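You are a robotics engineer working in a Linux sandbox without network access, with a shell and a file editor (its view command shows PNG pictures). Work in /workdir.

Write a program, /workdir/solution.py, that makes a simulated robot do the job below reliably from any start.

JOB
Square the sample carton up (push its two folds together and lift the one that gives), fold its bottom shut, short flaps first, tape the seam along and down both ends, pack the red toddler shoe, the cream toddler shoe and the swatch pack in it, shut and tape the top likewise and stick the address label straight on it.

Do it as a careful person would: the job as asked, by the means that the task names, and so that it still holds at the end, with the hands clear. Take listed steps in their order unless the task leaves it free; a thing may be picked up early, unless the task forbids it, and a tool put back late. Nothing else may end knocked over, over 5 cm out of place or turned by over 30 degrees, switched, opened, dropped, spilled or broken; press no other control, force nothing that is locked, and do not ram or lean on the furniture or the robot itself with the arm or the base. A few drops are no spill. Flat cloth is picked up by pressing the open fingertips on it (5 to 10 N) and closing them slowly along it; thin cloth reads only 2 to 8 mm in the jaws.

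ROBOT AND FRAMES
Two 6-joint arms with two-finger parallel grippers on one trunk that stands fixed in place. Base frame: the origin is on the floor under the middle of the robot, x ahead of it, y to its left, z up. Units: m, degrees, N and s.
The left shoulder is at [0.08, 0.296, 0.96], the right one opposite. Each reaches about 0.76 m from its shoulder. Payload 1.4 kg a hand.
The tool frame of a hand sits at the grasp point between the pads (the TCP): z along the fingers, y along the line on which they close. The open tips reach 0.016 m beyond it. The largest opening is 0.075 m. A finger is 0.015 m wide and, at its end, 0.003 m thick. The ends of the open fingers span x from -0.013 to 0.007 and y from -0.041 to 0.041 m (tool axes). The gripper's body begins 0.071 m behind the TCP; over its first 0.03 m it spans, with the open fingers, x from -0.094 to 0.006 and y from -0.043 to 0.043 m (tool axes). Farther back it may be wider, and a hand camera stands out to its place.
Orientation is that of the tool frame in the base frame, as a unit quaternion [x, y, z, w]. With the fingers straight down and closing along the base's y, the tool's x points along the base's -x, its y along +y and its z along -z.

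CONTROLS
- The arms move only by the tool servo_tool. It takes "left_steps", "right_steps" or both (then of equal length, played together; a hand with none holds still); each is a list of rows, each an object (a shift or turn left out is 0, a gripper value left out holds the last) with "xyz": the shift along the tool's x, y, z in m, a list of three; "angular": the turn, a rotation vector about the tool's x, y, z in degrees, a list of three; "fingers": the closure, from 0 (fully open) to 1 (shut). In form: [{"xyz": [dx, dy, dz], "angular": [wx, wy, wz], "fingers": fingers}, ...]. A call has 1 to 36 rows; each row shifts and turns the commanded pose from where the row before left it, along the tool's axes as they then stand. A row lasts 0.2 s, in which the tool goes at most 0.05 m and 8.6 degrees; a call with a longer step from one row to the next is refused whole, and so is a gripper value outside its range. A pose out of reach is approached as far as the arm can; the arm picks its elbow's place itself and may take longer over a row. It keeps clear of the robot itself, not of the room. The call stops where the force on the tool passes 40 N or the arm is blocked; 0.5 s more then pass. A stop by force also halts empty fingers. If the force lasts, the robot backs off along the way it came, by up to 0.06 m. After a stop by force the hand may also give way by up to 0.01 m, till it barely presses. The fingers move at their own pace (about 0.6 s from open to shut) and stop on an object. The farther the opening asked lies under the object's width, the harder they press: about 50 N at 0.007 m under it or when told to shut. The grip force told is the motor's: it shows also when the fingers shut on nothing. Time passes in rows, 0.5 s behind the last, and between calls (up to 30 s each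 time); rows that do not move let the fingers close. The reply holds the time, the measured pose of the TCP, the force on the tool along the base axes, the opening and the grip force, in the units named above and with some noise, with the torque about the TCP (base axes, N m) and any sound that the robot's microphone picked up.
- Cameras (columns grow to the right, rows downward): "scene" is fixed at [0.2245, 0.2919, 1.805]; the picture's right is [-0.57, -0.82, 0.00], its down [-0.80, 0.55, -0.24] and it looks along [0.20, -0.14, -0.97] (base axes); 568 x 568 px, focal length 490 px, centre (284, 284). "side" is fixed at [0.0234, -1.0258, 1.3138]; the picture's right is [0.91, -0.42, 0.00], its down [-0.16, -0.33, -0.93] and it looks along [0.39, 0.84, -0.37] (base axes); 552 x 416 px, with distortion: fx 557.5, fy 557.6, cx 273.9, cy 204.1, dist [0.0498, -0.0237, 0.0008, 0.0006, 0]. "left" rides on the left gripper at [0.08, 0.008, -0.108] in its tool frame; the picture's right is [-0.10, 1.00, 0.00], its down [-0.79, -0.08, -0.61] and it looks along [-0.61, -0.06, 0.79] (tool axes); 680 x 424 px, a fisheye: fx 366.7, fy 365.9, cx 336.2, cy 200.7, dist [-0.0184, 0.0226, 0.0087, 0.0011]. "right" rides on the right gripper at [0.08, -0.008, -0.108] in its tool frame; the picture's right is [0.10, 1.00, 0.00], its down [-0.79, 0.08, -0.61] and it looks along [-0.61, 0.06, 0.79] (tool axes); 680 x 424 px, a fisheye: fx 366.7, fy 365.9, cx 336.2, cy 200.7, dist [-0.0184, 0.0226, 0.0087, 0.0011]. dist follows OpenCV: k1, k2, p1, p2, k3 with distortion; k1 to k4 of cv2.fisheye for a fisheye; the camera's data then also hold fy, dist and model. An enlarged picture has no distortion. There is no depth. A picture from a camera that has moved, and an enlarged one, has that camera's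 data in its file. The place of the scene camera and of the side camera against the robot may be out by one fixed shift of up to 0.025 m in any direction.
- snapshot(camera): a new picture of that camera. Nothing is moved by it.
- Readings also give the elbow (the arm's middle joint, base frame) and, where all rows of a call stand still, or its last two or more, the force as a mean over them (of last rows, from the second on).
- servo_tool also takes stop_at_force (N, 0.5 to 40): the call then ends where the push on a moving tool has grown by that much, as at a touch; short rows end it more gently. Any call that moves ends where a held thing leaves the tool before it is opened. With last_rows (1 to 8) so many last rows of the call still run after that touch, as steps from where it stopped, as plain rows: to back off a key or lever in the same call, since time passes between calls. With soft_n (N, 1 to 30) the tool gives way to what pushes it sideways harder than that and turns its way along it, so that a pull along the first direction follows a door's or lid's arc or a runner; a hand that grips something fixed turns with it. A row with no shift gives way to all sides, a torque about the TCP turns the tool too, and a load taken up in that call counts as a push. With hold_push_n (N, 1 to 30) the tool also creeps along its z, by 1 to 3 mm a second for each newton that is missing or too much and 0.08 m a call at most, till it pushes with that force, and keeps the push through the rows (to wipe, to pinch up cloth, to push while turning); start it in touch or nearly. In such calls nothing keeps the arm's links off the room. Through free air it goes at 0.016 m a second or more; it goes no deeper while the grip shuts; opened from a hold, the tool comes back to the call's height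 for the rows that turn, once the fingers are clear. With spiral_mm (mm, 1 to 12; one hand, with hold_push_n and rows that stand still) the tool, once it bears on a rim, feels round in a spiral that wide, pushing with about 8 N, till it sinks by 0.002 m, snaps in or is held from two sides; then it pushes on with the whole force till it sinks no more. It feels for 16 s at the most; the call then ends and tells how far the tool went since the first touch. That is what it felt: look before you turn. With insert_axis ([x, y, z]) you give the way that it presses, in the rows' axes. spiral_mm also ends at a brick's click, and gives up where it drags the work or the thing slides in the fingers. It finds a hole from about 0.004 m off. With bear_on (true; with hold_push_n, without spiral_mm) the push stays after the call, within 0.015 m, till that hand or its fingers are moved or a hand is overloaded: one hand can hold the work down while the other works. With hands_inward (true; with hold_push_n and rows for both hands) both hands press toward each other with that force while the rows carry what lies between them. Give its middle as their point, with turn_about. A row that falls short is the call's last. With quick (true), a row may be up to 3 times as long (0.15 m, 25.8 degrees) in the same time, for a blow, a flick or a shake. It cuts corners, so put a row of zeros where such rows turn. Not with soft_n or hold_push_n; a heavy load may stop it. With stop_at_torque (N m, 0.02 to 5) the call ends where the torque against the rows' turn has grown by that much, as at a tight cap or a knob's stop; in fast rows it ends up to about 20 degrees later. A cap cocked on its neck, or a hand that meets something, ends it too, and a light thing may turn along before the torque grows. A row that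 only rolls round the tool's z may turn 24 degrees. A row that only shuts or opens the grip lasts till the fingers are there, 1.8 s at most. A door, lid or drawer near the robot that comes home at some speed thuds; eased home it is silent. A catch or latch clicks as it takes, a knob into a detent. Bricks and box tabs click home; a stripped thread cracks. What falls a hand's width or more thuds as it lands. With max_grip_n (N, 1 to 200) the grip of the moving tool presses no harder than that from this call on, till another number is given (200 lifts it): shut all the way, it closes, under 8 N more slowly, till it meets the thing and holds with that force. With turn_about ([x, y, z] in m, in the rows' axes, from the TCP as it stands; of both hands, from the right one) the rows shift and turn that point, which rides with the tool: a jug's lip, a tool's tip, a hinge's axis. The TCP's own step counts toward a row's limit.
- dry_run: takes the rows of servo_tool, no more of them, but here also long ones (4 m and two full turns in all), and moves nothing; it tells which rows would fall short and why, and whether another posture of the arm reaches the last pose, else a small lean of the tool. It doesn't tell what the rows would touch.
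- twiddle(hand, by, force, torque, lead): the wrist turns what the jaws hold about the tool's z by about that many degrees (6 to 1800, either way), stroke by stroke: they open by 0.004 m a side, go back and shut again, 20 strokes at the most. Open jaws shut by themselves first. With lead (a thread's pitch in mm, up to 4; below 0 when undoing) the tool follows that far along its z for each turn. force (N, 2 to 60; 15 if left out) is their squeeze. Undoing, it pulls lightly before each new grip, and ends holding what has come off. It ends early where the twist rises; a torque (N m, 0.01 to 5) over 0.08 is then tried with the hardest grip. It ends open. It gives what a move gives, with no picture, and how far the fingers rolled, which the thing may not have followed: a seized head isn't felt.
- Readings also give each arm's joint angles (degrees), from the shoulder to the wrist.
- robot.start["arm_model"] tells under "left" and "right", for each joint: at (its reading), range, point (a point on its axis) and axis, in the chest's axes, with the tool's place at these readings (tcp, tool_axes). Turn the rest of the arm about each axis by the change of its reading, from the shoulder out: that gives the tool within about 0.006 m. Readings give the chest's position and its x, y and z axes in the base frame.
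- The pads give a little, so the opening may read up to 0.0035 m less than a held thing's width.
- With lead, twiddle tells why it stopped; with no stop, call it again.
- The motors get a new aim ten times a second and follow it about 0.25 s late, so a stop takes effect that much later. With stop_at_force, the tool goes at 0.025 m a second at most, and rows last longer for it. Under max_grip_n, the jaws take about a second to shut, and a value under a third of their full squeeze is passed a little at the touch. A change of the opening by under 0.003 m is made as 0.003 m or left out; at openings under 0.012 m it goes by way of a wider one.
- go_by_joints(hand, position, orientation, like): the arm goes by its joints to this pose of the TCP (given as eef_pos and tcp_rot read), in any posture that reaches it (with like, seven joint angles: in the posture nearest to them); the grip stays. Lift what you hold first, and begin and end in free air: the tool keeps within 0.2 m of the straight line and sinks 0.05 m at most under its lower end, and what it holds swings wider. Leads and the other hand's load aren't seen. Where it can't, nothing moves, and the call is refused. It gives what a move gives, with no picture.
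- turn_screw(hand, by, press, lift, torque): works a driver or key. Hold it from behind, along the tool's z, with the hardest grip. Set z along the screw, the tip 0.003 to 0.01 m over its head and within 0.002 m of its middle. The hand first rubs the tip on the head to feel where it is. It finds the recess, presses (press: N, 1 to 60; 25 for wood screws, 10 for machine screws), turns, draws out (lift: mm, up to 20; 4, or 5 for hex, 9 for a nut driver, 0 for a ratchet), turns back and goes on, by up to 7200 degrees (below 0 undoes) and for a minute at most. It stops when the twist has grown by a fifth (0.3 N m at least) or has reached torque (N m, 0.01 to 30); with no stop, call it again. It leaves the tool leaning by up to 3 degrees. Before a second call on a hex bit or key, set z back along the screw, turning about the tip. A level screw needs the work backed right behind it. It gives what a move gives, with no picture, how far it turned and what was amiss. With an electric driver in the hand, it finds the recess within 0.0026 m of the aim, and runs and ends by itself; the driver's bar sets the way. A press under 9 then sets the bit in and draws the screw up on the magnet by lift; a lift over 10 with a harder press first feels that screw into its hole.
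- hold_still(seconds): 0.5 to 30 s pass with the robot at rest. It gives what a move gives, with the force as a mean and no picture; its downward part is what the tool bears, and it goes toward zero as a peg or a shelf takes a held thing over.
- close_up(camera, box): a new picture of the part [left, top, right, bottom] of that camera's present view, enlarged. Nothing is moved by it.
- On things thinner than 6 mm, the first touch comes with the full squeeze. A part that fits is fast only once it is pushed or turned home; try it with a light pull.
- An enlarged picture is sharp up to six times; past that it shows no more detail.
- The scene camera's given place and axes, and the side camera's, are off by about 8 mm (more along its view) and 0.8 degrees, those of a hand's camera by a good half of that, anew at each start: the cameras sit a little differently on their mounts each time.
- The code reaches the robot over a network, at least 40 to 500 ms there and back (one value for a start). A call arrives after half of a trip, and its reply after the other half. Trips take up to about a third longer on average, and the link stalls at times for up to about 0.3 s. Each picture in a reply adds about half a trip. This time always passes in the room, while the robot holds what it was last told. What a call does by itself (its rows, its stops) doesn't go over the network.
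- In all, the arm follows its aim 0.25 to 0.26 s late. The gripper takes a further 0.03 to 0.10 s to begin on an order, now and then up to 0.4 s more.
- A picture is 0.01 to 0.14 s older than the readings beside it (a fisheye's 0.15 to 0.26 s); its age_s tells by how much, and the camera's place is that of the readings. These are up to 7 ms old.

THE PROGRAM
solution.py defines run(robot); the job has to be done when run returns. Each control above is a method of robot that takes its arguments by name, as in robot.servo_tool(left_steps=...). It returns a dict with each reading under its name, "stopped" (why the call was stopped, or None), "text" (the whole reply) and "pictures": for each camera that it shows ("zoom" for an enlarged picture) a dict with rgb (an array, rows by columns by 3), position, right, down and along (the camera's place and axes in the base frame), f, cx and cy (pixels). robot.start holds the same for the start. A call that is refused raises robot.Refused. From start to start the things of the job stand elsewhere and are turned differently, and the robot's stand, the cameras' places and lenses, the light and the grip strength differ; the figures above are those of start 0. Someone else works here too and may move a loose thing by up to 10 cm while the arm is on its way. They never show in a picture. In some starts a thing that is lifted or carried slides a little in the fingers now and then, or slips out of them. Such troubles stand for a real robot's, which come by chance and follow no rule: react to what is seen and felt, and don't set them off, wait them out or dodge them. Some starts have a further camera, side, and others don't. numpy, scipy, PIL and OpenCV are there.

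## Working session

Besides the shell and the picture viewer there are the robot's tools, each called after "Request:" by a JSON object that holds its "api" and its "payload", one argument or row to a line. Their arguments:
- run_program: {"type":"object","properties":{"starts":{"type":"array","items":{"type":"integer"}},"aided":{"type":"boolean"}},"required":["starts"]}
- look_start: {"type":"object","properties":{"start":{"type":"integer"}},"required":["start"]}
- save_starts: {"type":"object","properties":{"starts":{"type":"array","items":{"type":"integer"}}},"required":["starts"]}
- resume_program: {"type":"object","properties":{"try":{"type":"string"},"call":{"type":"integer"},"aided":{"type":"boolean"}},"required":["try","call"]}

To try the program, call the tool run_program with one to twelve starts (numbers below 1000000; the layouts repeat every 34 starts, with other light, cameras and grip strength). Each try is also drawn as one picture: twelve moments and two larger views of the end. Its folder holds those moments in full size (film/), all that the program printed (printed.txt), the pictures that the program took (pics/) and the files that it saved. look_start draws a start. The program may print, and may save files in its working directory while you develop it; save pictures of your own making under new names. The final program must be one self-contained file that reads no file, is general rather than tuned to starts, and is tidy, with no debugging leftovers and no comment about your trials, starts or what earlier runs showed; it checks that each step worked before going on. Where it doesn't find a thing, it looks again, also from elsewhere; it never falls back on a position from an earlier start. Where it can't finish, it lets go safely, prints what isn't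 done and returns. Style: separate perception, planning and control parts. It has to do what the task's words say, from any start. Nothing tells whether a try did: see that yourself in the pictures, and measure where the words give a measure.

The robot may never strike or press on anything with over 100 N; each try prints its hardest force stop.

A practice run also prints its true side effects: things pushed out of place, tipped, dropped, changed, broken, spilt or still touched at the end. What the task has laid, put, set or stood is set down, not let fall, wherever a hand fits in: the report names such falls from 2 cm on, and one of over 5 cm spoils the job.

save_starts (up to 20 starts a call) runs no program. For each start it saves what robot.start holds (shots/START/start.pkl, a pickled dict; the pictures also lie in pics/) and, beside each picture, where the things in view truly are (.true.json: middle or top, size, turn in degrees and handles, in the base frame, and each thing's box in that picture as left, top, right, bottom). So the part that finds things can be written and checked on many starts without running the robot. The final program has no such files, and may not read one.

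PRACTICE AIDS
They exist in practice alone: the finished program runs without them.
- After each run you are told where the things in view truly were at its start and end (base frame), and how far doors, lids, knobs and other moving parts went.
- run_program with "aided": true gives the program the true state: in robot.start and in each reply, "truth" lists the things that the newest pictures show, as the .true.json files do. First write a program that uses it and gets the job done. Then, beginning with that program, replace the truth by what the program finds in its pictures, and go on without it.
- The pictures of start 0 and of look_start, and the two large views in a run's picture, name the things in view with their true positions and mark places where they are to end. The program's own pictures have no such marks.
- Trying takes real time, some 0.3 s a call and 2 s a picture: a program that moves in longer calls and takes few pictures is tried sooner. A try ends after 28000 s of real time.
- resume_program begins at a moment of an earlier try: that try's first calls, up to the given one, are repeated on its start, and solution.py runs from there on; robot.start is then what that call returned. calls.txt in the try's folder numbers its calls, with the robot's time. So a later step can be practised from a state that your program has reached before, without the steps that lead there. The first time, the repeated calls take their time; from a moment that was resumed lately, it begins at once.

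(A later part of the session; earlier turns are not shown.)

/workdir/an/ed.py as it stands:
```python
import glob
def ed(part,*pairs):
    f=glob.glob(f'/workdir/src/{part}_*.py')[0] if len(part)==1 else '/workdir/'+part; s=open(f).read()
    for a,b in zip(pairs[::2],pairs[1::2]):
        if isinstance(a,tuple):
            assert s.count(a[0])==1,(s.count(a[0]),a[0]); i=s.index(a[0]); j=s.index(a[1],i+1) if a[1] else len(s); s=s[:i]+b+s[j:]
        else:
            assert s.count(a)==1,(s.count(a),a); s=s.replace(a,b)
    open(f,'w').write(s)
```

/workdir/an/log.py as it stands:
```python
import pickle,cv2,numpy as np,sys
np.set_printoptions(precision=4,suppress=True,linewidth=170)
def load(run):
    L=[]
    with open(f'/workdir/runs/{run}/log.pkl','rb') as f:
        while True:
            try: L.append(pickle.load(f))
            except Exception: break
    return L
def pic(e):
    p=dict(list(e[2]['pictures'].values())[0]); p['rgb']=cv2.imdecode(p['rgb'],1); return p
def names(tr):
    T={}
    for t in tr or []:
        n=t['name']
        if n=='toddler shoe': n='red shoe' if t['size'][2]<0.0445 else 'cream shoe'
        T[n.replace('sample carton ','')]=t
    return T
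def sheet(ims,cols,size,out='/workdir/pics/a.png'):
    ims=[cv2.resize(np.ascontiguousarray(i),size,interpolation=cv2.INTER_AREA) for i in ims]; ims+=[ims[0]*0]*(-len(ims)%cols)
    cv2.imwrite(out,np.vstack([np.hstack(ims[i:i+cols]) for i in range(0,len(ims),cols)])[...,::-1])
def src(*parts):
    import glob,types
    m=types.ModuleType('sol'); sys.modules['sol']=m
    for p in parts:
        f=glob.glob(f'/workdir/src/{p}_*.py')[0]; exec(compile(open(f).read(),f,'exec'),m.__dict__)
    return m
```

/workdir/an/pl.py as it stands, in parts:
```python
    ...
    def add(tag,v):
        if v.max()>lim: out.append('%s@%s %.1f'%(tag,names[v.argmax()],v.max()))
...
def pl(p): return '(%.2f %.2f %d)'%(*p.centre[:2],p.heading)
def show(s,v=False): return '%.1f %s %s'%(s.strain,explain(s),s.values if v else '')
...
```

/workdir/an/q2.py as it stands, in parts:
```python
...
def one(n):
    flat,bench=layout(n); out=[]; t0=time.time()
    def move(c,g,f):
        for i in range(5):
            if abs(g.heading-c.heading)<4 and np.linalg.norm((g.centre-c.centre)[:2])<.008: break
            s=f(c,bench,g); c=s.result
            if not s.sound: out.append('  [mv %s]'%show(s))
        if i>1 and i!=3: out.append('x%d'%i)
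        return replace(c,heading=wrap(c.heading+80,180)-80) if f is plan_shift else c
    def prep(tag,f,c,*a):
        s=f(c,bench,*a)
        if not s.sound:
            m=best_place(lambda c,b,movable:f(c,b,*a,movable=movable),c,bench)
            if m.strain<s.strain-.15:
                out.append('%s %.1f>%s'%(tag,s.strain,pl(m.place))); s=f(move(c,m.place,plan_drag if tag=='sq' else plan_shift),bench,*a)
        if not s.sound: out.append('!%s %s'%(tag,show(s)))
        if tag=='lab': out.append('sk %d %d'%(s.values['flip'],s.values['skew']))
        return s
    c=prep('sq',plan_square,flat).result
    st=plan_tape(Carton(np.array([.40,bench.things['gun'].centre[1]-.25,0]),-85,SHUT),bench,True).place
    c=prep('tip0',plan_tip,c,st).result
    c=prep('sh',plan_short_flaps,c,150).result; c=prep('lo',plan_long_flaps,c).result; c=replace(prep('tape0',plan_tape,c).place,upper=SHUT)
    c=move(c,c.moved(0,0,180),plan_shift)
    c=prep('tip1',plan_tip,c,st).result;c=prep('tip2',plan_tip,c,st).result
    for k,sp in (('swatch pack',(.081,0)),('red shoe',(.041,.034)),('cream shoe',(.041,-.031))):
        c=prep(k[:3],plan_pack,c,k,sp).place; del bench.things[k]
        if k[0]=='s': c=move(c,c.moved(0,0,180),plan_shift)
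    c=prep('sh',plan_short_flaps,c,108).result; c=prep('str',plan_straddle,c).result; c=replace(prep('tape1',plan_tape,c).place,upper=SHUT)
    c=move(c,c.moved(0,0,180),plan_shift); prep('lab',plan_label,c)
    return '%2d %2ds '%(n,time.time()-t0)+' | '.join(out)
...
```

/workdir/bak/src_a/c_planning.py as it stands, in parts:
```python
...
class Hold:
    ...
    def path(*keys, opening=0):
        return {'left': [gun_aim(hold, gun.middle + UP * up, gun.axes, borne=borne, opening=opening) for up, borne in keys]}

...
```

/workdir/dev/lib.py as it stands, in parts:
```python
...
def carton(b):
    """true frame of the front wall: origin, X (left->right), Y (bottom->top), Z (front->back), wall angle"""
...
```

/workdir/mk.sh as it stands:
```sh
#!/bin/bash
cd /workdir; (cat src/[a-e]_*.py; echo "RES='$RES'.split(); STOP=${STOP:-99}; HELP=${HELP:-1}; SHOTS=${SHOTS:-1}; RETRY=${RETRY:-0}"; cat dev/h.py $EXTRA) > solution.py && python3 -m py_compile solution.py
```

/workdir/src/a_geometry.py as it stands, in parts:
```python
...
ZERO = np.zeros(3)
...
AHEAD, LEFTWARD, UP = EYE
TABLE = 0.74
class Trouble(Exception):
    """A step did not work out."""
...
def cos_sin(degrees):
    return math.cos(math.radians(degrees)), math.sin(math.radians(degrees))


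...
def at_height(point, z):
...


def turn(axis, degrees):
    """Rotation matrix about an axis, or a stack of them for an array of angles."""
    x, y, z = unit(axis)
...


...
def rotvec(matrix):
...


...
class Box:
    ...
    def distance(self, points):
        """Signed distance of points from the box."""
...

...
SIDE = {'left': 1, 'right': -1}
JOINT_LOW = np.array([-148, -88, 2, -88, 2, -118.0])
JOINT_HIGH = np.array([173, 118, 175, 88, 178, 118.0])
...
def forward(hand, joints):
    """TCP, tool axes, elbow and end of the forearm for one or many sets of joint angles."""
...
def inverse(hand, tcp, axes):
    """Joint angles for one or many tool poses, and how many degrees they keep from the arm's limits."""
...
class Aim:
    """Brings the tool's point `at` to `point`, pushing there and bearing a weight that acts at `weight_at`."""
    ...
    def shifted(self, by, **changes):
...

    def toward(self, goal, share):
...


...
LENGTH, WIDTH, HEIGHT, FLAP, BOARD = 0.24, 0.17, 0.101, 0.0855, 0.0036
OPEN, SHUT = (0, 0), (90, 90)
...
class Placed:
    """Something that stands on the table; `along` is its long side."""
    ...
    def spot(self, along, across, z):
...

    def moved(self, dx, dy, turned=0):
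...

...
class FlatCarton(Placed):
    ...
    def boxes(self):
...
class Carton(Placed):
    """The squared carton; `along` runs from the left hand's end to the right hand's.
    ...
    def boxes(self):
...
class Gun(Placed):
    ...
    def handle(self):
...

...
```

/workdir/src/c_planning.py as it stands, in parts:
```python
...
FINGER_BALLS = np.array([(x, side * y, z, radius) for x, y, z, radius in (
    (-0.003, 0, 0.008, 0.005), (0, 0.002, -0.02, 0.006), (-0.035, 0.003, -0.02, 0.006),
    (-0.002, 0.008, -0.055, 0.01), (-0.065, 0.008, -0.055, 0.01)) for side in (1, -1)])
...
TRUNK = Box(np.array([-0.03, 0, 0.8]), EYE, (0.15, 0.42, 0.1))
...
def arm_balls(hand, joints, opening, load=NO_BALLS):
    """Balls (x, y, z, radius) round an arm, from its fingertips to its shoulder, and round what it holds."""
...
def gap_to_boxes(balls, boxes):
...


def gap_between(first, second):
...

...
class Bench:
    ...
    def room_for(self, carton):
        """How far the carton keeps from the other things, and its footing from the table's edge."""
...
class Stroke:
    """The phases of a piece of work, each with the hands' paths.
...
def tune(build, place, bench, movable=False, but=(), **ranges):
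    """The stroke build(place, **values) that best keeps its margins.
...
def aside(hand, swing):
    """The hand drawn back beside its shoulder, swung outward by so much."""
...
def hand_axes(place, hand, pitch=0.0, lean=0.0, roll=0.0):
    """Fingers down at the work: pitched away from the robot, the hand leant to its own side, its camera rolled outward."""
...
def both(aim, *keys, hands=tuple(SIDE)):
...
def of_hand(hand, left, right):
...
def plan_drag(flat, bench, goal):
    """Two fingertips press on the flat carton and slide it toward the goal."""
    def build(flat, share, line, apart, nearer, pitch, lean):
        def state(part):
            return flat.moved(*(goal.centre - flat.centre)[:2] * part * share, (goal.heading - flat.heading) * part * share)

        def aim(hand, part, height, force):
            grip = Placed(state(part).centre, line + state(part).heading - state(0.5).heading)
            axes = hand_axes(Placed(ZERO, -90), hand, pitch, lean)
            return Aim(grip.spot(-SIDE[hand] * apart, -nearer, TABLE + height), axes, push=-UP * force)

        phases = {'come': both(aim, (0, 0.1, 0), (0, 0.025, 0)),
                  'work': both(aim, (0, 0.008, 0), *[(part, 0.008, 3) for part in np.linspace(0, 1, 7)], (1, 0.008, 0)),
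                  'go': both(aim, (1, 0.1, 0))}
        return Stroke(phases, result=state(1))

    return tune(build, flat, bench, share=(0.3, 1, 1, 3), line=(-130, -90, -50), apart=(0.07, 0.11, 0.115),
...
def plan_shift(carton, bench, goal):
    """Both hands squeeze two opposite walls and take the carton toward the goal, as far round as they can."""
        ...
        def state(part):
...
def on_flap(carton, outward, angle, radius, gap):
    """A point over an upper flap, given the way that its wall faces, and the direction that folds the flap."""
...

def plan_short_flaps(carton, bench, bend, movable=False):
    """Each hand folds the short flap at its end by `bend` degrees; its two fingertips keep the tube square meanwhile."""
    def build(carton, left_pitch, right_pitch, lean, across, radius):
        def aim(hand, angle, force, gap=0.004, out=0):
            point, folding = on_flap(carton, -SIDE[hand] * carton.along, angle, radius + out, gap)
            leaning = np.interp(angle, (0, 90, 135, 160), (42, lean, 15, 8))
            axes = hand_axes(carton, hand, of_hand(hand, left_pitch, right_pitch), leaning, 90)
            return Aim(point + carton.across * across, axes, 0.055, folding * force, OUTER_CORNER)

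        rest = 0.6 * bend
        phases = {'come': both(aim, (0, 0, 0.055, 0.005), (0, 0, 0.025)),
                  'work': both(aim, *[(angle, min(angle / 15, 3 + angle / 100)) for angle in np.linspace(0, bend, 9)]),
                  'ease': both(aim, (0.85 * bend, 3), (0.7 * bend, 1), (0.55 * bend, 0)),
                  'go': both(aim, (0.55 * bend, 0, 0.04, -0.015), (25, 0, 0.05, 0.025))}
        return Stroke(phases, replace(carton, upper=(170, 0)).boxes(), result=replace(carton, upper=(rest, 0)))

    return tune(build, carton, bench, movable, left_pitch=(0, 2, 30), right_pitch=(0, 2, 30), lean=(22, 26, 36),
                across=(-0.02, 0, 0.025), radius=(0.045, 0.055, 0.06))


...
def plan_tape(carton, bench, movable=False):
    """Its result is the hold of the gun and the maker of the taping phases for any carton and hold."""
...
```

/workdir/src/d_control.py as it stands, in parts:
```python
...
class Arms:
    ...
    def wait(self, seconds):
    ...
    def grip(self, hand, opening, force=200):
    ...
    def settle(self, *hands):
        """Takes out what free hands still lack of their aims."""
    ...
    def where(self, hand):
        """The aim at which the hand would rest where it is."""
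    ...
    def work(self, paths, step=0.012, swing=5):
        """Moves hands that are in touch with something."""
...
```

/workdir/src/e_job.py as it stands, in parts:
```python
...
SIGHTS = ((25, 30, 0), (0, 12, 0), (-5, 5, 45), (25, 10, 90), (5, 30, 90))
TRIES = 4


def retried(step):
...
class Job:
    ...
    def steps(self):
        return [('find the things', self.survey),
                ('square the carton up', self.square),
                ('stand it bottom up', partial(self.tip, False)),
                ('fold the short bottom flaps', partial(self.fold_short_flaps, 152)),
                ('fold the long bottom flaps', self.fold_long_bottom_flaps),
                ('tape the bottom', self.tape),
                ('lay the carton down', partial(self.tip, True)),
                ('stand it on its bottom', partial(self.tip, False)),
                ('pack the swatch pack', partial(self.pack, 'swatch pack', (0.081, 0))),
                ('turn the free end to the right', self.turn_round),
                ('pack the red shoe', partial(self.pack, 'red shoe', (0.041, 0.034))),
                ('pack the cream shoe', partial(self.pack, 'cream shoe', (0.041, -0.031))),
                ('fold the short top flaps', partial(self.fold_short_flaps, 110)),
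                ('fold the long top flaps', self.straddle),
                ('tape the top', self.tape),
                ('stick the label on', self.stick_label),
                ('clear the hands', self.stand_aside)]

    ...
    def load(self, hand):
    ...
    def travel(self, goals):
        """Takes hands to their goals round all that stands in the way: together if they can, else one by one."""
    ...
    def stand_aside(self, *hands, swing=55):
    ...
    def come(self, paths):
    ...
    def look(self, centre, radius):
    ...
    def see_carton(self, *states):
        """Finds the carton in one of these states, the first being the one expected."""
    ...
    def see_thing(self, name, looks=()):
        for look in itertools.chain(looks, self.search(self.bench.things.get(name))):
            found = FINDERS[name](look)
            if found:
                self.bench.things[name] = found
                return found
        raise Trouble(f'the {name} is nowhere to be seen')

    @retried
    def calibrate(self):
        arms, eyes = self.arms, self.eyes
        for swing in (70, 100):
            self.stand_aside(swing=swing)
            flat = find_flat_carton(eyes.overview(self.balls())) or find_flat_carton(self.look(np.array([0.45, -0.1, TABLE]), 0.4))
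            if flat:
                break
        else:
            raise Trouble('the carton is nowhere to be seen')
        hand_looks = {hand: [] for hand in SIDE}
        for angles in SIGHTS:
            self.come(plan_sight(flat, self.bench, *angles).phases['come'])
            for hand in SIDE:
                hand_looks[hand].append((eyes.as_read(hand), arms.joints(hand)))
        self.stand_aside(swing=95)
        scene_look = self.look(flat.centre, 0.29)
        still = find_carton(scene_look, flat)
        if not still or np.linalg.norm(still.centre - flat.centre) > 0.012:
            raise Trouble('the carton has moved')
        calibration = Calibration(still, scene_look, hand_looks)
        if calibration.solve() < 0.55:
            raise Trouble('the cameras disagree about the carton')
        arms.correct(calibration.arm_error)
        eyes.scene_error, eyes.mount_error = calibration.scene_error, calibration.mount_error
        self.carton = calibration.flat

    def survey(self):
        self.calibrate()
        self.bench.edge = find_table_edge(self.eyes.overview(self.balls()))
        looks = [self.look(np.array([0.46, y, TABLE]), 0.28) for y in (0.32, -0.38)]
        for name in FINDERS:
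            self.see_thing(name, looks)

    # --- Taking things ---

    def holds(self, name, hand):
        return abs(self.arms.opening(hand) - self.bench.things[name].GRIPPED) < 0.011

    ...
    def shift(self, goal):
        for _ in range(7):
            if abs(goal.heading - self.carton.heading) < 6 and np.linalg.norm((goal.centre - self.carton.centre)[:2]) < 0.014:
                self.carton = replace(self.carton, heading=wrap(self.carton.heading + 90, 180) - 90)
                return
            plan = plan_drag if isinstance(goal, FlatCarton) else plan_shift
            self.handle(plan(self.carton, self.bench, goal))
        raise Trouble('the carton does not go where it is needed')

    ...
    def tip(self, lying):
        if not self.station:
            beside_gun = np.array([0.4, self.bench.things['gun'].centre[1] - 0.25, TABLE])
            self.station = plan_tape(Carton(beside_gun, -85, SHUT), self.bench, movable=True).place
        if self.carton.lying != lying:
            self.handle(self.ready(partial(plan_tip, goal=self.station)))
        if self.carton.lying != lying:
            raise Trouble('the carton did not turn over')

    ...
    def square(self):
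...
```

```bash
cd /workdir && cat an/pl.py && cat > an/q3.py <<'EOF'
from pl import *
for hand in ('left','right'):
  for tag,z,xs in (('start',0.83,(0.25,0.3,0.35,0.4)),('end',0.99,(0.32,0.36,0.4,0.44))):
    for x in xs:
        row=[]
        for yc in (-0.15,-0.08,0.0):
          for hd in (-110,-90,-70):
            P=Placed(np.array([x,yc,0]),hd); ok=[p for p in range(-45,100,3) if inverse(hand,P.spot(-SIDE[hand]*.122,0,z),hand_axes(P,hand,p))[1]>4]
            row.append('%3d'%((max(ok) if tag=='start' else min(ok)) if ok else 999))
          row.append('|')
        print(hand[0],tag,x,' '.join(row))
EOF
cd an && python3 q3.py
```

```text
import os; os.environ['OMP_NUM_THREADS']=os.environ['OPENBLAS_NUM_THREADS']='1'
from log import *
import json,time
M=src('a','b','c'); globals().update({k:v for k,v in M.__dict__.items() if k[0]!='_'})
LAY=json.load(open('/workdir/an/layouts.json'))
def layout(s):
    d=LAY[str(s)]; P=lambda C,k,o=0:C(np.array(d[k][0]),d[k][1]+o)
    return P(FlatCarton,'flat'),Bench(tuple(d['edge']),{'gun':P(Gun,'red tape gun'),'label':P(Label,'address label',-90),'red shoe':P(Shoe,'red shoe'),'cream shoe':P(Shoe,'cream shoe'),'swatch pack':P(Swatch,'swatch pack')})
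_tune=M.tune
def tune2(build,place,bench,movable=False,but=(),**r):
    last={}
    def b2(p,**v): last.update(v); return build(p,**v)
    s=_tune(b2,place,bench,movable,but,**r); s.values={k:round(float(v),3 if abs(v)<1.01 else 0) for k,v in last.items()}; s.values.update(getattr(build,'keywords',{})); s.bench=bench; s.but=but; return s
M.tune=tune2
_rep=M.replace
def rep2(o,**k):
    n=_rep(o,**k)
    if hasattr(o,'values'): n.values,n.bench,n.but=o.values,o.bench,o.but
    return n
M.replace=rep2
def explain(s,lim=.6):
    names=[n for n,p in s.phases.items() for i in range(max(len(x) for x in p.values()))]; out=[]; arms=[]
    def add(tag,v):
        if v.max()>lim: out.append('%s@%s %.1f'%(tag,names[v.argmax()],v.max()))
    for h,t in s.tracks().items():
        q,sl=inverse(h,np.array([a.tcp for a in t]),np.array([a.axes for a in t])); b=arm_balls(h,q,[a.opening for a in t]); i=sl.argmin()
        m=np.minimum(q[i]-JOINT_LOW,JOINT_HIGH-q[i]); add(h[0]+':'+('q%d=%d'%(m.argmin()+1,q[i][m.argmin()]) if m.min()<=sl[i]+1e-6 else 'reach'),1-sl/JOINT_MARGIN)
        for n,th in s.bench.things.items():
            if n not in s.but: add(h[0]+':'+n,1-gap_to_boxes(b,th.boxes())/CLEARANCE)
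        add(h[0]+':back',1-gap_to_boxes(b,s.bench.boxes()[:1])/CLEARANCE); add(h[0]+':work',1-(gap_to_boxes(b[:,s.bare:],s.work)+s.snug)/CLEARANCE); add(h[0]+':rt',1-gap_to_robot_and_table(b)/CLEARANCE)
        arms.append(arm_balls(h,q,[a.opening for a in t],s.load if h=='left' else NO_BALLS))
    if len(arms)==2: add('arms',1-(gap_between(*arms)-.004)/CLEARANCE)
    out+=['gap%d %.1f'%(i,1-g/CLEARANCE) for i,g in enumerate(s.gaps) if 1-g/CLEARANCE>lim]
    return ' '.join(out)
def pl(p): return '(%.2f %.2f %d)'%(*p.centre[:2],p.heading)
def show(s,v=False): return '%.1f %s %s'%(s.strain,explain(s),s.values if v else '')
def pmap(f,L):
    import multiprocessing as mp
    with mp.Pool(2) as p:
        for r in p.imap(f,L): print(r,flush=True)
l start 0.25  81  84  54 |  75  87  57 |  60  81  60 |
l start 0.3  81  87  66 |  75  84  69 |  69  78  75 |
l start 0.35  84  87  78 |  78  81  81 |  72  75  84 |
l start 0.4  84  87  84 |  81  84  84 |  75  78  84 |
l end 0.32  15  12  12 |   9   3  -6 |   3  -3  -9 |
l end 0.36  21  15  21 |  12   6   3 |   6   0  -6 |
l end 0.4  27  21  24 |  15  12   9 |   9   6   0 |
l end 0.44  33  27  30 |  24  15  15 |  15   9   6 |
r start 0.25  39  36  45 |  63  45  48 |  60  81  60 |
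r start 0.3  45  45  54 |  81  54  57 |  75  78  69 |
r start 0.35  54  54  69 |  81  63  69 |  84  75  72 |
r start 0.4  66  69  75 |  78  72  72 |  84  78  75 |
r end 0.32  -6  -6  -3 |  -9  -3   0 |  -9  -3   3 |
r end 0.36  -6  -3   0 |  -6   0   3 |  -6   0   6 |
r end 0.4  -3   0   6 |  -3   3   6 |   0   6   9 |
r end 0.44   0   6   9 |   3   6  12 |   6   9  15 |
```

```bash
cd /workdir
cp -r src bak/src7a; cd an && cat > /tmp/e.py <<'EOF'
from ed import ed
ed('c', '''def plan_short_flaps(''', '''def plan_stand(carton, bench, goal):
    """Each hand lifts its short flap in a light pinch, so that the limp tube swings upright. It is set down square, close to
    the goal, and the outer fingers' pads bend these flaps in between the long ones, which keeps it square."""
    def build(carton, left_pitch, right_pitch, last_pitch, offset, pull, goal_x, goal_y, goal_turn):
        after = Carton(goal.centre, goal.heading).moved(goal_x, goal_y, goal_turn)
        drop, width = HEIGHT + 2 * FLAP - 0.012, WIDTH / 2 + BOARD

        def pinch(hand, state, back=0.0, opening=0.035):
            side, tube = (UP, -state.across) if state.lying else (state.across, UP)
            skew = turn(tube, state.shear)
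            axes = skew @ hand_axes(state, hand, of_hand(hand, left_pitch, right_pitch) if state.lying else last_pitch)
            point = state.middle + tube * (drop - FLAP - HEIGHT / 2) + skew @ side * offset - SIDE[hand] * state.along * (LENGTH + BOARD) / 2
            return Aim(point - axes[:, 2] * back, axes, opening, at=ZERO)

        def swing(hand, angle, lift):
            c, s = cos_sin(angle if carton.lying else 90)
            aim = pinch(hand, carton).toward(pinch(hand, after, opening=0), angle / 90)
            return replace(aim, point=at_height(aim.point - carton.across * 2 * pull * c * s, TABLE + drop * s + (width + offset) * c + lift))

        def fold(hand, angle, force, up=0.0):
            point, folding = on_flap(after, -SIDE[hand] * after.along, angle, 0.058, BOARD)
            return Aim(point + after.across * offset / 2 + UP * up, hand_axes(after, hand, last_pitch, angle / 3), 0.035, folding * force,
                       np.array([-0.003, SIDE[hand] * 0.0175, 0.016]))

        phases = {'come': both(pinch, (carton, 0.065 if carton.lying else 0.04), (carton, 0.05 if carton.lying else 0.035)),
                  'grasp': both(pinch, (carton,)),
                  'swing': both(swing, *[(angle, angle / 6000) for angle in range(10, 91, 10)]),
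                  'set': both(swing, (90, -0.003)),
                  'bend': {hand: [pinch(hand, after).shifted(-after.across * offset / 2)]
                           + [fold(hand, angle, min(angle / 15, 3.5)) for angle in (0, 15, 30, 45, 60, 75, 90)] for hand in SIDE},
                  'go': both(fold, (75, 1), (60, 0), (60, 0, 0.045))}
        far_corners = np.array([(*at_height(swing(hand, angle, 0).point + carton.across * np.dot(cos_sin(angle), (drop, width - offset)),
                                            TABLE + 0.1), 0) for hand in SIDE for angle in (20, 35, 50)])
        return Stroke(phases, [box for box in carton.boxes()[6:] if carton.lying], 0, 0.004, result=replace(after, upper=(50, 0)),
                      gaps=[*bench.room_for(after), gap_to_boxes(far_corners, bench.boxes() * carton.lying)])

    return tune(build, carton, bench, left_pitch=(35, 60, 70, 0.5), right_pitch=(35, 60, 70, 0.5), last_pitch=(0, 10, 28),
                offset=(-0.055, -0.04, -0.03), pull=(0, 0.02, 0.12), goal_x=(-0.08, 0, 0.08, 2), goal_y=(-0.08, 0, 0.08, 2),
                goal_turn=(-30, 0, 30, 2))


def plan_short_flaps(''',
("        phases = {'come': both(aim, (0, 0.1, 0), (0, 0.025, 0)),", "        return Stroke(phases, result=state(1))"),
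'''        phases = {'come': both(aim, (0, 0.1, 0), (0, 0.025, 0)),
                  'press': both(aim, (0, 0.011, 0), (0, 0.011, 3)),
                  'pull': both(aim, *[(min(part / 6, 1), 0.011, 3) for part in range(1, 10)]),
                  'go': both(aim, (1, 0.1, 0))}
''')
ed('e', "('stand it bottom up', partial(self.tip, False)),", "('stand it bottom up', self.stand_up),",
"""            plan = plan_drag if isinstance(goal, FlatCarton) else plan_shift
            self.handle(plan(self.carton, self.bench, goal))
""", """            if isinstance(goal, FlatCarton):
                self.drag(plan_drag(self.carton, self.bench, goal))
            else:
                self.handle(plan_shift(self.carton, self.bench, goal))
""",
'''    @retried
    def shift(''', '''    def drag(self, stroke):
        """Slides the flat carton; the hands lead by as much as its friction holds them back."""
        arms, lead = self.arms, {hand: ZERO for hand in SIDE}
        self.come(stroke.phases['come'])
        arms.work(stroke.phases['press'], 0.006)
        for aims in zip(*stroke.phases['pull'].values()):
            arms.work({hand: [aim.shifted(lead[hand])] for hand, aim in zip(SIDE, aims)})
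            lead = {hand: at_height(lead[hand] + 0.7 * (aim.point - arms.point(hand)), 0).clip(-0.045, 0.045) for hand, aim in zip(SIDE, aims)}
        arms.work({hand: [arms.where(hand), arms.where(hand).shifted(UP * 0.08)] for hand in SIDE})
        self.carton = stroke.result
        self.stand_aside()
        self.see_carton(self.carton)

    @retried
    def shift(''',
('''    @retried
    def tip(''', "        if self.carton.lying != lying:\n            self.handle"), '''    @retried
    def stand_up(self):
        arms = self.arms
        beside_gun = np.array([0.4, self.bench.things['gun'].centre[1] - 0.25, TABLE])
        self.station = plan_tape(Carton(beside_gun, -85, SHUT), self.bench, movable=True).place
        if self.carton.lying:
            self.square()
        stroke = plan_stand(self.carton, self.bench, self.station)
        phases = stroke.phases
        self.come(phases['come'])
        self.hoped = [replace(stroke.result, upper=OPEN), replace(self.carton, shear=-40)]
        arms.move(phases['grasp'], step=0.01)
        arms.settle(*SIDE)
        for hand in SIDE:
            arms.grip(hand, 0, LIGHT_PINCH)
        arms.work(phases['swing'], 0.008)
        arms.wait(1)
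        arms.work(phases['set'], 0.004)
        for hand in SIDE:
            arms.grip(hand, phases['grasp'][hand][0].opening)
        self.look(stroke.result.middle, 0.25)
        arms.work(phases['bend'], 0.008)
        arms.work(phases['go'])
        self.see_carton(stroke.result, self.carton)
        if self.carton.lying or abs(self.carton.shear) > 8:
            self.carton = replace(self.carton, upper=OPEN)
            raise Trouble('the carton does not stand square')

    @retried
    def tip(self, lying):
''', "TRIES = 4\n", "TRIES = 4\nLIGHT_PINCH = 5\n")
ed('an/q2.py', "c=prep('tip0',plan_tip,c,st).result", "s=plan_stand(c,bench,st); c=s.result\n    if not s.sound: out.append('!stand '+show(s,1))\n    if os.environ.get('ST'): return '%2d %s>%s '%(n,pl(s.place),pl(c))+' | '.join(out[-1:]*(not s.sound))")
EOF
python3 /tmp/e.py 2>&1 || PYTHONPATH=. python3 /tmp/e.py; ST=1 python3 q2.py | sed -E "s/_pitch|[':]//g" | cut -c1-190
```

```text
Traceback (most recent call last):
  File "/tmp/e.py", line 1, in <module>
    from ed import ed
ModuleNotFoundError: No module named 'ed'
 0 (0.51 -0.06 -84)>(0.43 -0.05 -88) 
 1 (0.42 -0.23 -112)>(0.44 -0.10 -80) !stand 4.3 lrt@come 0.8 rwork@grasp 2.0 rrt@come 4.3 {left 61.0, right 35.0, last 20.0, offset -0.03, pull 0.001, goal_x 0.051, goal_y 0.033, goal_turn 
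 2 (0.47 -0.17 -82)>(0.40 -0.11 -99) !stand 2.6 lwork@grasp 1.7 lrt@come 2.6 rq3=172@come 0.6 rwork@grasp 1.2 {left 49.0, right 53.0, last 16.0, offset -0.03, pull 0.049, goal_x -0.006, goal
 3 (0.40 -0.18 -114)>(0.46 -0.08 -76) !stand 4.5 lrt@come 1.3 rwork@grasp 2.0 rrt@grasp 4.5 {left 60.0, right 35.0, last 21.0, offset -0.03, pull 0.0, goal_x 0.06, goal_y 0.041, goal_turn 17
 4 (0.46 -0.12 -97)>(0.45 -0.07 -92) !stand 2.0 lrt@come 1.4 rwork@grasp 2.0 rrt@come 1.8 {left 59.0, right 35.0, last 17.0, offset -0.03, pull 0.02, goal_x 0.001, goal_y 0.007, goal_turn -0
 5 (0.48 -0.16 -91)>(0.40 -0.11 -94) 
 6 (0.33 -0.16 -91)>(0.37 -0.04 -121) !stand 7.2 lwork@grasp 2.0 lrt@grasp 7.2 rq3=179@grasp 1.6 rwork@grasp 2.0 rrt@grasp 7.2 {left 35.0, right 35.0, last 13.0, offset -0.03, pull 0.006, go
 7 (0.47 -0.09 -85)>(0.42 -0.06 -90) !stand 2.7 lwork@grasp 1.7 lrt@come 2.7 rwork@grasp 1.5 rrt@come 1.5 {left 50.0, right 51.0, last 14.0, offset -0.03, pull 0.02, goal_x -0.001, goal_y 0.
 8 (0.38 -0.08 -91)>(0.46 -0.05 -91) !stand 4.3 lwork@grasp 2.0 lrt@come 4.3 rwork@grasp 2.0 rrt@come 4.3 gap2 0.7 {left 35.0, right 35.0, last 16.0, offset -0.03, pull 0.003, goal_x 0.03, g
 9 (0.43 -0.17 -111)>(0.45 -0.09 -85) !stand 4.3 lrt@come 0.7 rwork@grasp 2.0 rrt@come 4.3 {left 61.0, right 35.0, last 20.0, offset -0.03, pull 0.0, goal_x 0.048, goal_y 0.026, goal_turn 7.
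10 (0.37 -0.19 -66)>(0.38 -0.09 -85) !stand 6.6 lwork@grasp 2.0 lrt@grasp 6.6 rlabel@grasp 0.7 rwork@swing 0.7 rrt@come 2.8 {left 35.0, right 58.0, last 13.0, offset -0.03, pull 0.015, goal_
11 (0.47 -0.15 -60)>(0.40 -0.10 -95) !stand 2.2 lwork@grasp 2.0 lrt@come 2.2 {left 35.0, right 62.0, last 17.0, offset -0.03, pull 0.04, goal_x -0.01, goal_y 0.011, goal_turn -3.0}
12 (0.42 -0.14 -79)>(0.43 -0.09 -95) !stand 4.3 lwork@grasp 2.0 lrt@come 4.3 rwork@grasp 2.0 rrt@come 1.7 {left 35.0, right 35.0, last 18.0, offset -0.03, pull 0.0, goal_x 0.019, goal_y 0.01
13 (0.36 -0.09 -91)>(0.46 -0.03 -107) !stand 6.0 lwork@grasp 2.0 lrt@grasp 5.5 rwork@grasp 2.0 rrt@grasp 6.0 {left 35.0, right 35.0, last 18.0, offset -0.03, pull 0.0, goal_x 0.031, goal_y 0
14 (0.46 -0.14 -97)>(0.41 -0.10 -93) !stand 2.3 lrt@come 1.9 rwork@grasp 2.0 rrt@come 2.3 {left 57.0, right 35.0, last 17.0, offset -0.03, pull 0.02, goal_x 0.002, goal_y 0.014, goal_turn -0
15 (0.35 -0.16 -117)>(0.38 -0.07 -93) !stand 7.2 lwork@grasp 2.0 lrt@come 2.2 rwork@grasp 2.0 rrt@grasp 7.2 {left 35.0, right 35.0, last 10.0, offset -0.03, pull 0.02, goal_x -0.02, goal_y 0
16 (0.41 -0.16 -110)>(0.47 -0.07 -82) !stand 4.3 lrt@come 2.0 rwork@grasp 2.0 rrt@come 4.3 {left 57.0, right 35.0, last 20.0, offset -0.03, pull 0.0, goal_x 0.068, goal_y 0.047, goal_turn 11
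17 (0.44 -0.13 -65)>(0.43 -0.09 -90) !stand 3.8 lwork@grasp 2.0 lrt@come 3.8 rwork@swing 0.7 {left 35.0, right 58.0, last 17.0, offset -0.03, pull 0.002, goal_x 0.014, goal_y 0.019, goal_tur
18 (0.46 -0.17 -94)>(0.40 -0.11 -92) !stand 2.0 lrt@come 2.0 rwork@grasp 2.0 rrt@come 1.4 {left 59.0, right 35.0, last 17.0, offset -0.03, pull 0.051, goal_x -0.005, goal_y 0.003, goal_turn 
19 (0.41 -0.10 -98)>(0.46 -0.06 -82) !stand 4.3 lwork@grasp 2.0 lrt@come 3.2 rwork@grasp 2.0 rrt@come 4.3 {left 35.0, right 35.0, last 15.0, offset -0.03, pull 0.001, goal_x 0.041, goal_y 0.
20 (0.52 -0.18 -85)>(0.38 -0.12 -93) 
21 (0.41 -0.08 -103)>(0.48 -0.02 -81) !stand 4.3 lwork@grasp 2.0 lrt@come 2.1 rwork@grasp 2.0 rrt@come 4.3 {left 35.0, right 35.0, last 16.0, offset -0.03, pull 0.0, goal_x 0.038, goal_y 0.0
22 (0.36 -0.21 -97)>(0.45 -0.06 -98) !stand 6.3 lwork@grasp 2.0 lrt@come 4.3 rq3=177@grasp 1.3 rwork@grasp 2.0 rrt@grasp 6.3 {left 35.0, right 35.0, last 16.0, offset -0.03, pull 0.0, goal_x
23 (0.46 -0.15 -90)>(0.40 -0.11 -95) !stand 2.6 lwork@grasp 1.9 lrt@come 2.6 rwork@grasp 2.0 rrt@come 1.2 {left 48.0, right 35.0, last 16.0, offset -0.03, pull 0.046, goal_x -0.005, goal_y 0
24 (0.52 -0.07 -83)>(0.43 -0.04 -87) 
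25 (0.46 -0.21 -60)>(0.39 -0.15 -107) !stand 3.2 lreach@come 3.2 lwork@swing 1.9 lrt@come 2.9 rwork@swing 0.8 {left 35.0, right 53.0, last 18.0, offset -0.055, pull 0.029, goal_x 0.002, goal
26 (0.36 -0.18 -109)>(0.39 -0.07 -94) !stand 7.2 lwork@grasp 2.0 lrt@come 3.7 rq3=172@grasp 0.7 rwork@grasp 2.0 rrt@grasp 7.2 {left 35.0, right 35.0, last 11.0, offset -0.03, pull 0.001, goa
27 (0.45 -0.07 -59)>(0.41 -0.03 -90) !stand 3.0 lwork@grasp 2.0 lrt@come 3.0 rwork@swing 0.7 {left 35.0, right 61.0, last 14.0, offset -0.03, pull 0.008, goal_x -0.017, goal_y 0.03, goal_tur
28 (0.51 -0.05 -84)>(0.43 -0.05 -87) 
29 (0.44 -0.14 -55)>(0.40 -0.09 -92) !stand 3.4 lwork@grasp 2.0 lrt@come 3.4 rwork@swing 0.7 {left 35.0, right 61.0, last 16.0, offset -0.03, pull 0.009, goal_x -0.004, goal_y 0.014, goal_tu
30 (0.43 -0.17 -100)>(0.45 -0.08 -84) !stand 3.8 lwork@grasp 1.9 lrt@come 2.7 rwork@grasp 2.0 rrt@come 3.8 {left 48.0, right 35.0, last 18.0, offset -0.03, pull 0.0, goal_x 0.03, goal_y 0.01
31 (0.43 -0.16 -101)>(0.43 -0.10 -85) !stand 3.7 lwork@grasp 1.3 lrt@come 2.5 rwork@grasp 2.0 rrt@come 3.7 {left 53.0, right 35.0, last 19.0, offset -0.03, pull 0.0, goal_x 0.024, goal_y 0.0
32 (0.48 -0.12 -66)>(0.41 -0.09 -95) !stand 2.8 lwork@grasp 1.5 lrt@come 2.8 {left 51.0, right 61.0, last 15.0, offset -0.03, pull 0.04, goal_x -0.008, goal_y 0.008, goal_turn -4.0}
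33 (0.44 -0.15 -95)>(0.40 -0.10 -93) !stand 3.0 lwork@grasp 2.0 lrt@come 1.5 rwork@grasp 2.0 rrt@come 3.0 {left 35.0, right 35.0, last 19.0, offset -0.03, pull 0.009, goal_x 0.004, goal_y 0.
```

```bash
cd /workdir/an && cat > q4.py <<'EOF'
from pl import *
import glob,re
seen=set()
for run in sorted(glob.glob('/workdir/runs/0[234]*')):
    if not os.path.exists(run+'/log.pkl'): continue
    for i,e in enumerate(load(run.split('/')[-1])):
        r=e[2] if len(e)>2 else None
        if not isinstance(r,dict): continue
        for line in r.get('text','').splitlines():
            if "body" in line or 'other arm' in line or 'itself' in line:
                for h in SIDE:
                    if h+'_steps' in e[1] and h in line:
                        q=np.delete(r[h+'_joint angles'],2); key=(h,*(q/15).round())
                        if key in seen: continue
                        seen.add(key); b=arm_balls(h,q,r[h+'_grip_width']); o=b[len(FINGER_BALLS):-9]; d=TRUNK.distance(o[:,:3])-o[:,3]; k=d.argmin()
                        print(run[-11:],i,h[0],q.round(),'trunk %.3f'%d.min(),k,o[k,:3].round(3),'self %.3f'%gap_between(b[:-9],b[-4:]), line[:0] if len(seen)>1 else line)
EOF
python3 q4.py
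```

```text
/029_start5 120 r [ 13.  17.  96.  57.  56. -66.] trunk 0.264 9 [ 0.394 -0.302  0.988] self 0.191 right hand out of reach, approached as far as the arm can: row 1 (row 1: the arm would meet the other arm; short by 0.005 m and 1.0 degrees)
039_start46 332 l [-35.  -2. 149.   5.  64. -26.] trunk 0.020 9 [0.164 0.414 0.872] self 0.110 
039_start46 358 l [-32.  -4. 151.   1.  68. -24.] trunk 0.024 9 [0.168 0.409 0.87 ] self 0.102 
039_start48 122 r [-41. -16. 142.  64.  42. -53.] trunk 0.029 9 [ 0.084 -0.375  0.953] self 0.013 
039_start48 130 r [-41. -17. 142.  64.  42. -52.] trunk 0.029 9 [ 0.084 -0.373  0.953] self 0.011 
039_start48 138 r [-41. -17. 142.  64.  42. -52.] trunk 0.029 9 [ 0.083 -0.373  0.953] self 0.011 
```

View /workdir/runs/043_start39/film.png

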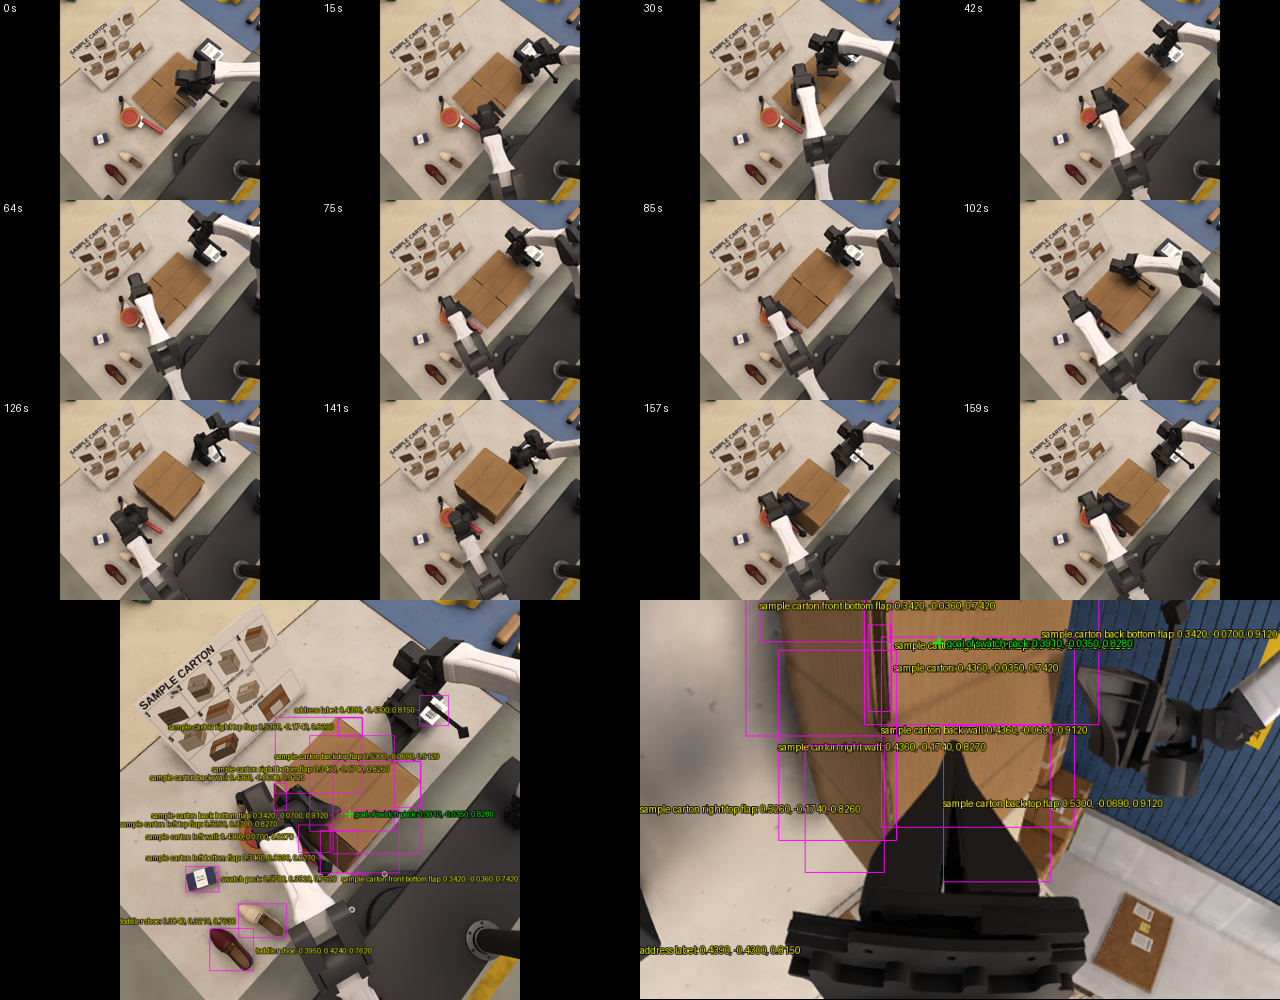

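```bash
cd /workdir && cat > dev/x2.py <<'EOF'
def _x(job):
    arms = job.arms; r = arms.robot; rs = np.random.default_rng(1); out = []
    for hand in SIDE:
        other = of_hand(hand, 'right', 'left')
        job.travel({hand: aside(hand, 0), other: aside(other, 95)})
        q0 = inverse(hand, *arms.command[hand])[0]
        def gap(q):
            b = arm_balls(hand, q, 0.0 * q[..., 0]); o = b[..., :-9, :]
            return np.minimum(gap_to_boxes(o, [TRUNK]), gap_between(o, b[..., -4:, :]))
        n = 0
        while n < 130:
            A = rs.uniform([-80, -40, 80, -85, 10, -115], [85, 75, 170, 85, 170, 115]); B = (A + rs.normal(size=6) * [12, 12, 12, 25, 25, 30]).clip(JOINT_LOW + 4, JOINT_HIGH - 4)
            if not (0.045 < gap(A) < .1 and gap(B) < -0.025): continue
            way = np.vstack([np.linspace(q0, A, 8), np.linspace(A, B, 30)[1:]]); p, R, _, _ = forward(hand, way)
            if gap(np.linspace(q0, A, 20)).min() < .045 or p[:, 2].min() < .745 or p[-1, 0] < 0.05: continue
            rows = [{'xyz': (R[i].T @ (p[i + 1] - p[i])).tolist(), 'angular': rotvec(R[i].T @ R[i + 1]).tolist()} for i in range(36)]
            try: t = r._r.dry_run(**{hand + '_steps': rows})['text']
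            except Exception as e: t = 'ERR ' + str(e)
            out.append((hand, way, t)); n += 1
    _pk.dump(out, open('body.pkl', 'wb'))
    raise Trouble('end')
Job.square = lambda job: _x(job)
EOF
RES="039_start34 32" EXTRA=dev/x2.py ./mk.sh
```

```text
(no output)
```

Request:
{"api": "resume_program", "payload": {
  "try": "039_start34",
  "call": 32,
  "aided": false
}}

```text
start 34: the program ran to its end; ended at 103 s after 263 calls; force stops 0; side effects: none; picture: runs/044_start34/film.png
truly, at the start (base frame, m): toddler shoe middle [0.398, 0.37, 0.762], turned 8.0 degrees; sample carton inside top [0.455, 0.069, 0.828], turned -84.0 degrees; toddler shoe middle [0.404, 0.509, 0.763], turned 98.0 degrees; swatch pack middle [0.49, 0.474, 0.752], turned -108.0 degrees; address label middle [0.504, -0.318, 0.815], turned -84.0 degrees; sample carton back bottom flap middle [0.423, -0.105, 0.752], turned to 0.0 degrees (shut 90.0, open 0.0); sample carton front bottom flap middle [0.406, 0.064, 0.742], turned to 0.0 degrees (shut 90.0, open 0.0); sample carton left bottom flap middle [0.406, 0.099, 0.749], turned to 0.0 degrees (shut 90.0, open 0.0); sample carton right bottom flap middle [0.431, -0.14, 0.745], turned to -0.0 degrees (shut 90.0, open 0.0); sample carton back wall middle [0.516, -0.096, 0.752], turned to 178.0 degrees (shut 90.0, open 0.0); sample carton left wall middle [0.495, 0.108, 0.749], turned to 2.0 degrees (shut 90.0, open 0.0); sample carton back top flap middle [0.61, -0.086, 0.752], turned to 0.0 degrees (shut 90.0, open 0.0); sample carton front top flap middle [0.592, 0.083, 0.742], turned to 0.0 degrees (shut 90.0, open 0.0); sample carton left top flap middle [0.585, 0.117, 0.749], turned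 to 0.0 degrees (shut 90.0, open 0.0); sample carton right top flap middle [0.609, -0.121, 0.745], turned to -0.0 degrees (shut 90.0, open 0.0); label feeder middle [0.53, -0.316, 0.777], turned -84.0 degrees
truly, at the end (base frame, m): toddler shoe middle [0.398, 0.37, 0.762], turned 8.0 degrees; sample carton inside top [0.455, 0.069, 0.828], turned -84.0 degrees; toddler shoe middle [0.404, 0.509, 0.763], turned 98.0 degrees; swatch pack middle [0.49, 0.474, 0.752], turned -108.0 degrees; address label middle [0.504, -0.318, 0.815], turned -84.0 degrees; label feeder middle [0.53, -0.316, 0.777], turned -84.0 degrees; sample carton right bottom flap middle [0.431, -0.14, 0.745], turned to -0.0 degrees (shut 90.0, open 0.0); sample carton back bottom flap middle [0.423, -0.105, 0.752], turned to 0.0 degrees (shut 90.0, open 0.0); sample carton back wall middle [0.516, -0.096, 0.752], turned to 178.0 degrees (shut 90.0, open 0.0)
truly, parts that move: sample carton back bottom flap turns from 90 (shut) to 0 (open) degrees: 0 at the start, 0 to 0 on the way, 0 at the end; sample carton front bottom flap turns from 90 (shut) to 0 (open) degrees: 0 at the start, 0 to 0 on the way, 0 at the end; sample carton left bottom flap turns from 90 (shut) to 0 (open) degrees: 0 at the start, 0 to 0 on the way, 0 at the end; sample carton right bottom flap turns from 90 (shut) to 0 (open) degrees: -0 at the start, -0 to -0 on the way, -0 at the end; sample carton back wall turns from 90 (shut) to 0 (open) degrees: 178 at the start, 178 to 178 on the way, 178 at the end; sample carton left wall turns from 90 (shut) to 0 (open) degrees: 2 at the start, 2 to 2 on the way, 2 at the end; sample carton back top flap turns from 90 (shut) to 0 (open) degrees: 0 at the start, 0 to 0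 on the way, 0 at the end; sample carton front top flap turns from 90 (shut) to 0 (open) degrees: 0 at the start, 0 to 0 on the way, 0 at the end
FAILED 1 square the carton up Trouble('end')
```

```bash
cd /workdir && python3 -c "
import pickle
o=pickle.load(open('runs/044_start34/body.pkl','rb'))
for h,w,t in o[:4]: print(t[:420]); print()
"
```

```text
left hand would fall short: row 29, 30, 31, 32, 33, 34, 35, 36 (row 29: the arm would meet the robot's body; short by 0.007 m and 1.0 degrees; no clear posture reaches the last pose from here; it does with the tool turned by [-13.0, 5.0, -4.0] degrees about the base axes)

left hand would fall short: row 22, 23, 24, 25, 26, 27, 28, 29, 30, 31, 32, 33, 34, 35, 36 (row 22: the arm would meet the robot's body; short by 0.009 m and 2.0 degrees; no clear posture reaches the last pose from here)

left hand would fall short: row 22, 23, 24, 25, 26, 27, 28, 29, 30, 31, 32, 33, 34, 35, 36 (row 22: the arm would meet the robot's body; short by 0.007 m and 2.0 degrees; no clear posture reaches the last pose from here)

left hand would fall short: row 13, 14, 15, 16, 17, 18, 19, 20, 21, 22, 23, 24, 25, 26, 27, 28, 29, 30, 31, 32, 33, 34, 35, 36 (row 13: the arm would meet the robot's body; short by 0.004 m and 1.0 degrees; no clear posture reaches the last pose from here)
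```

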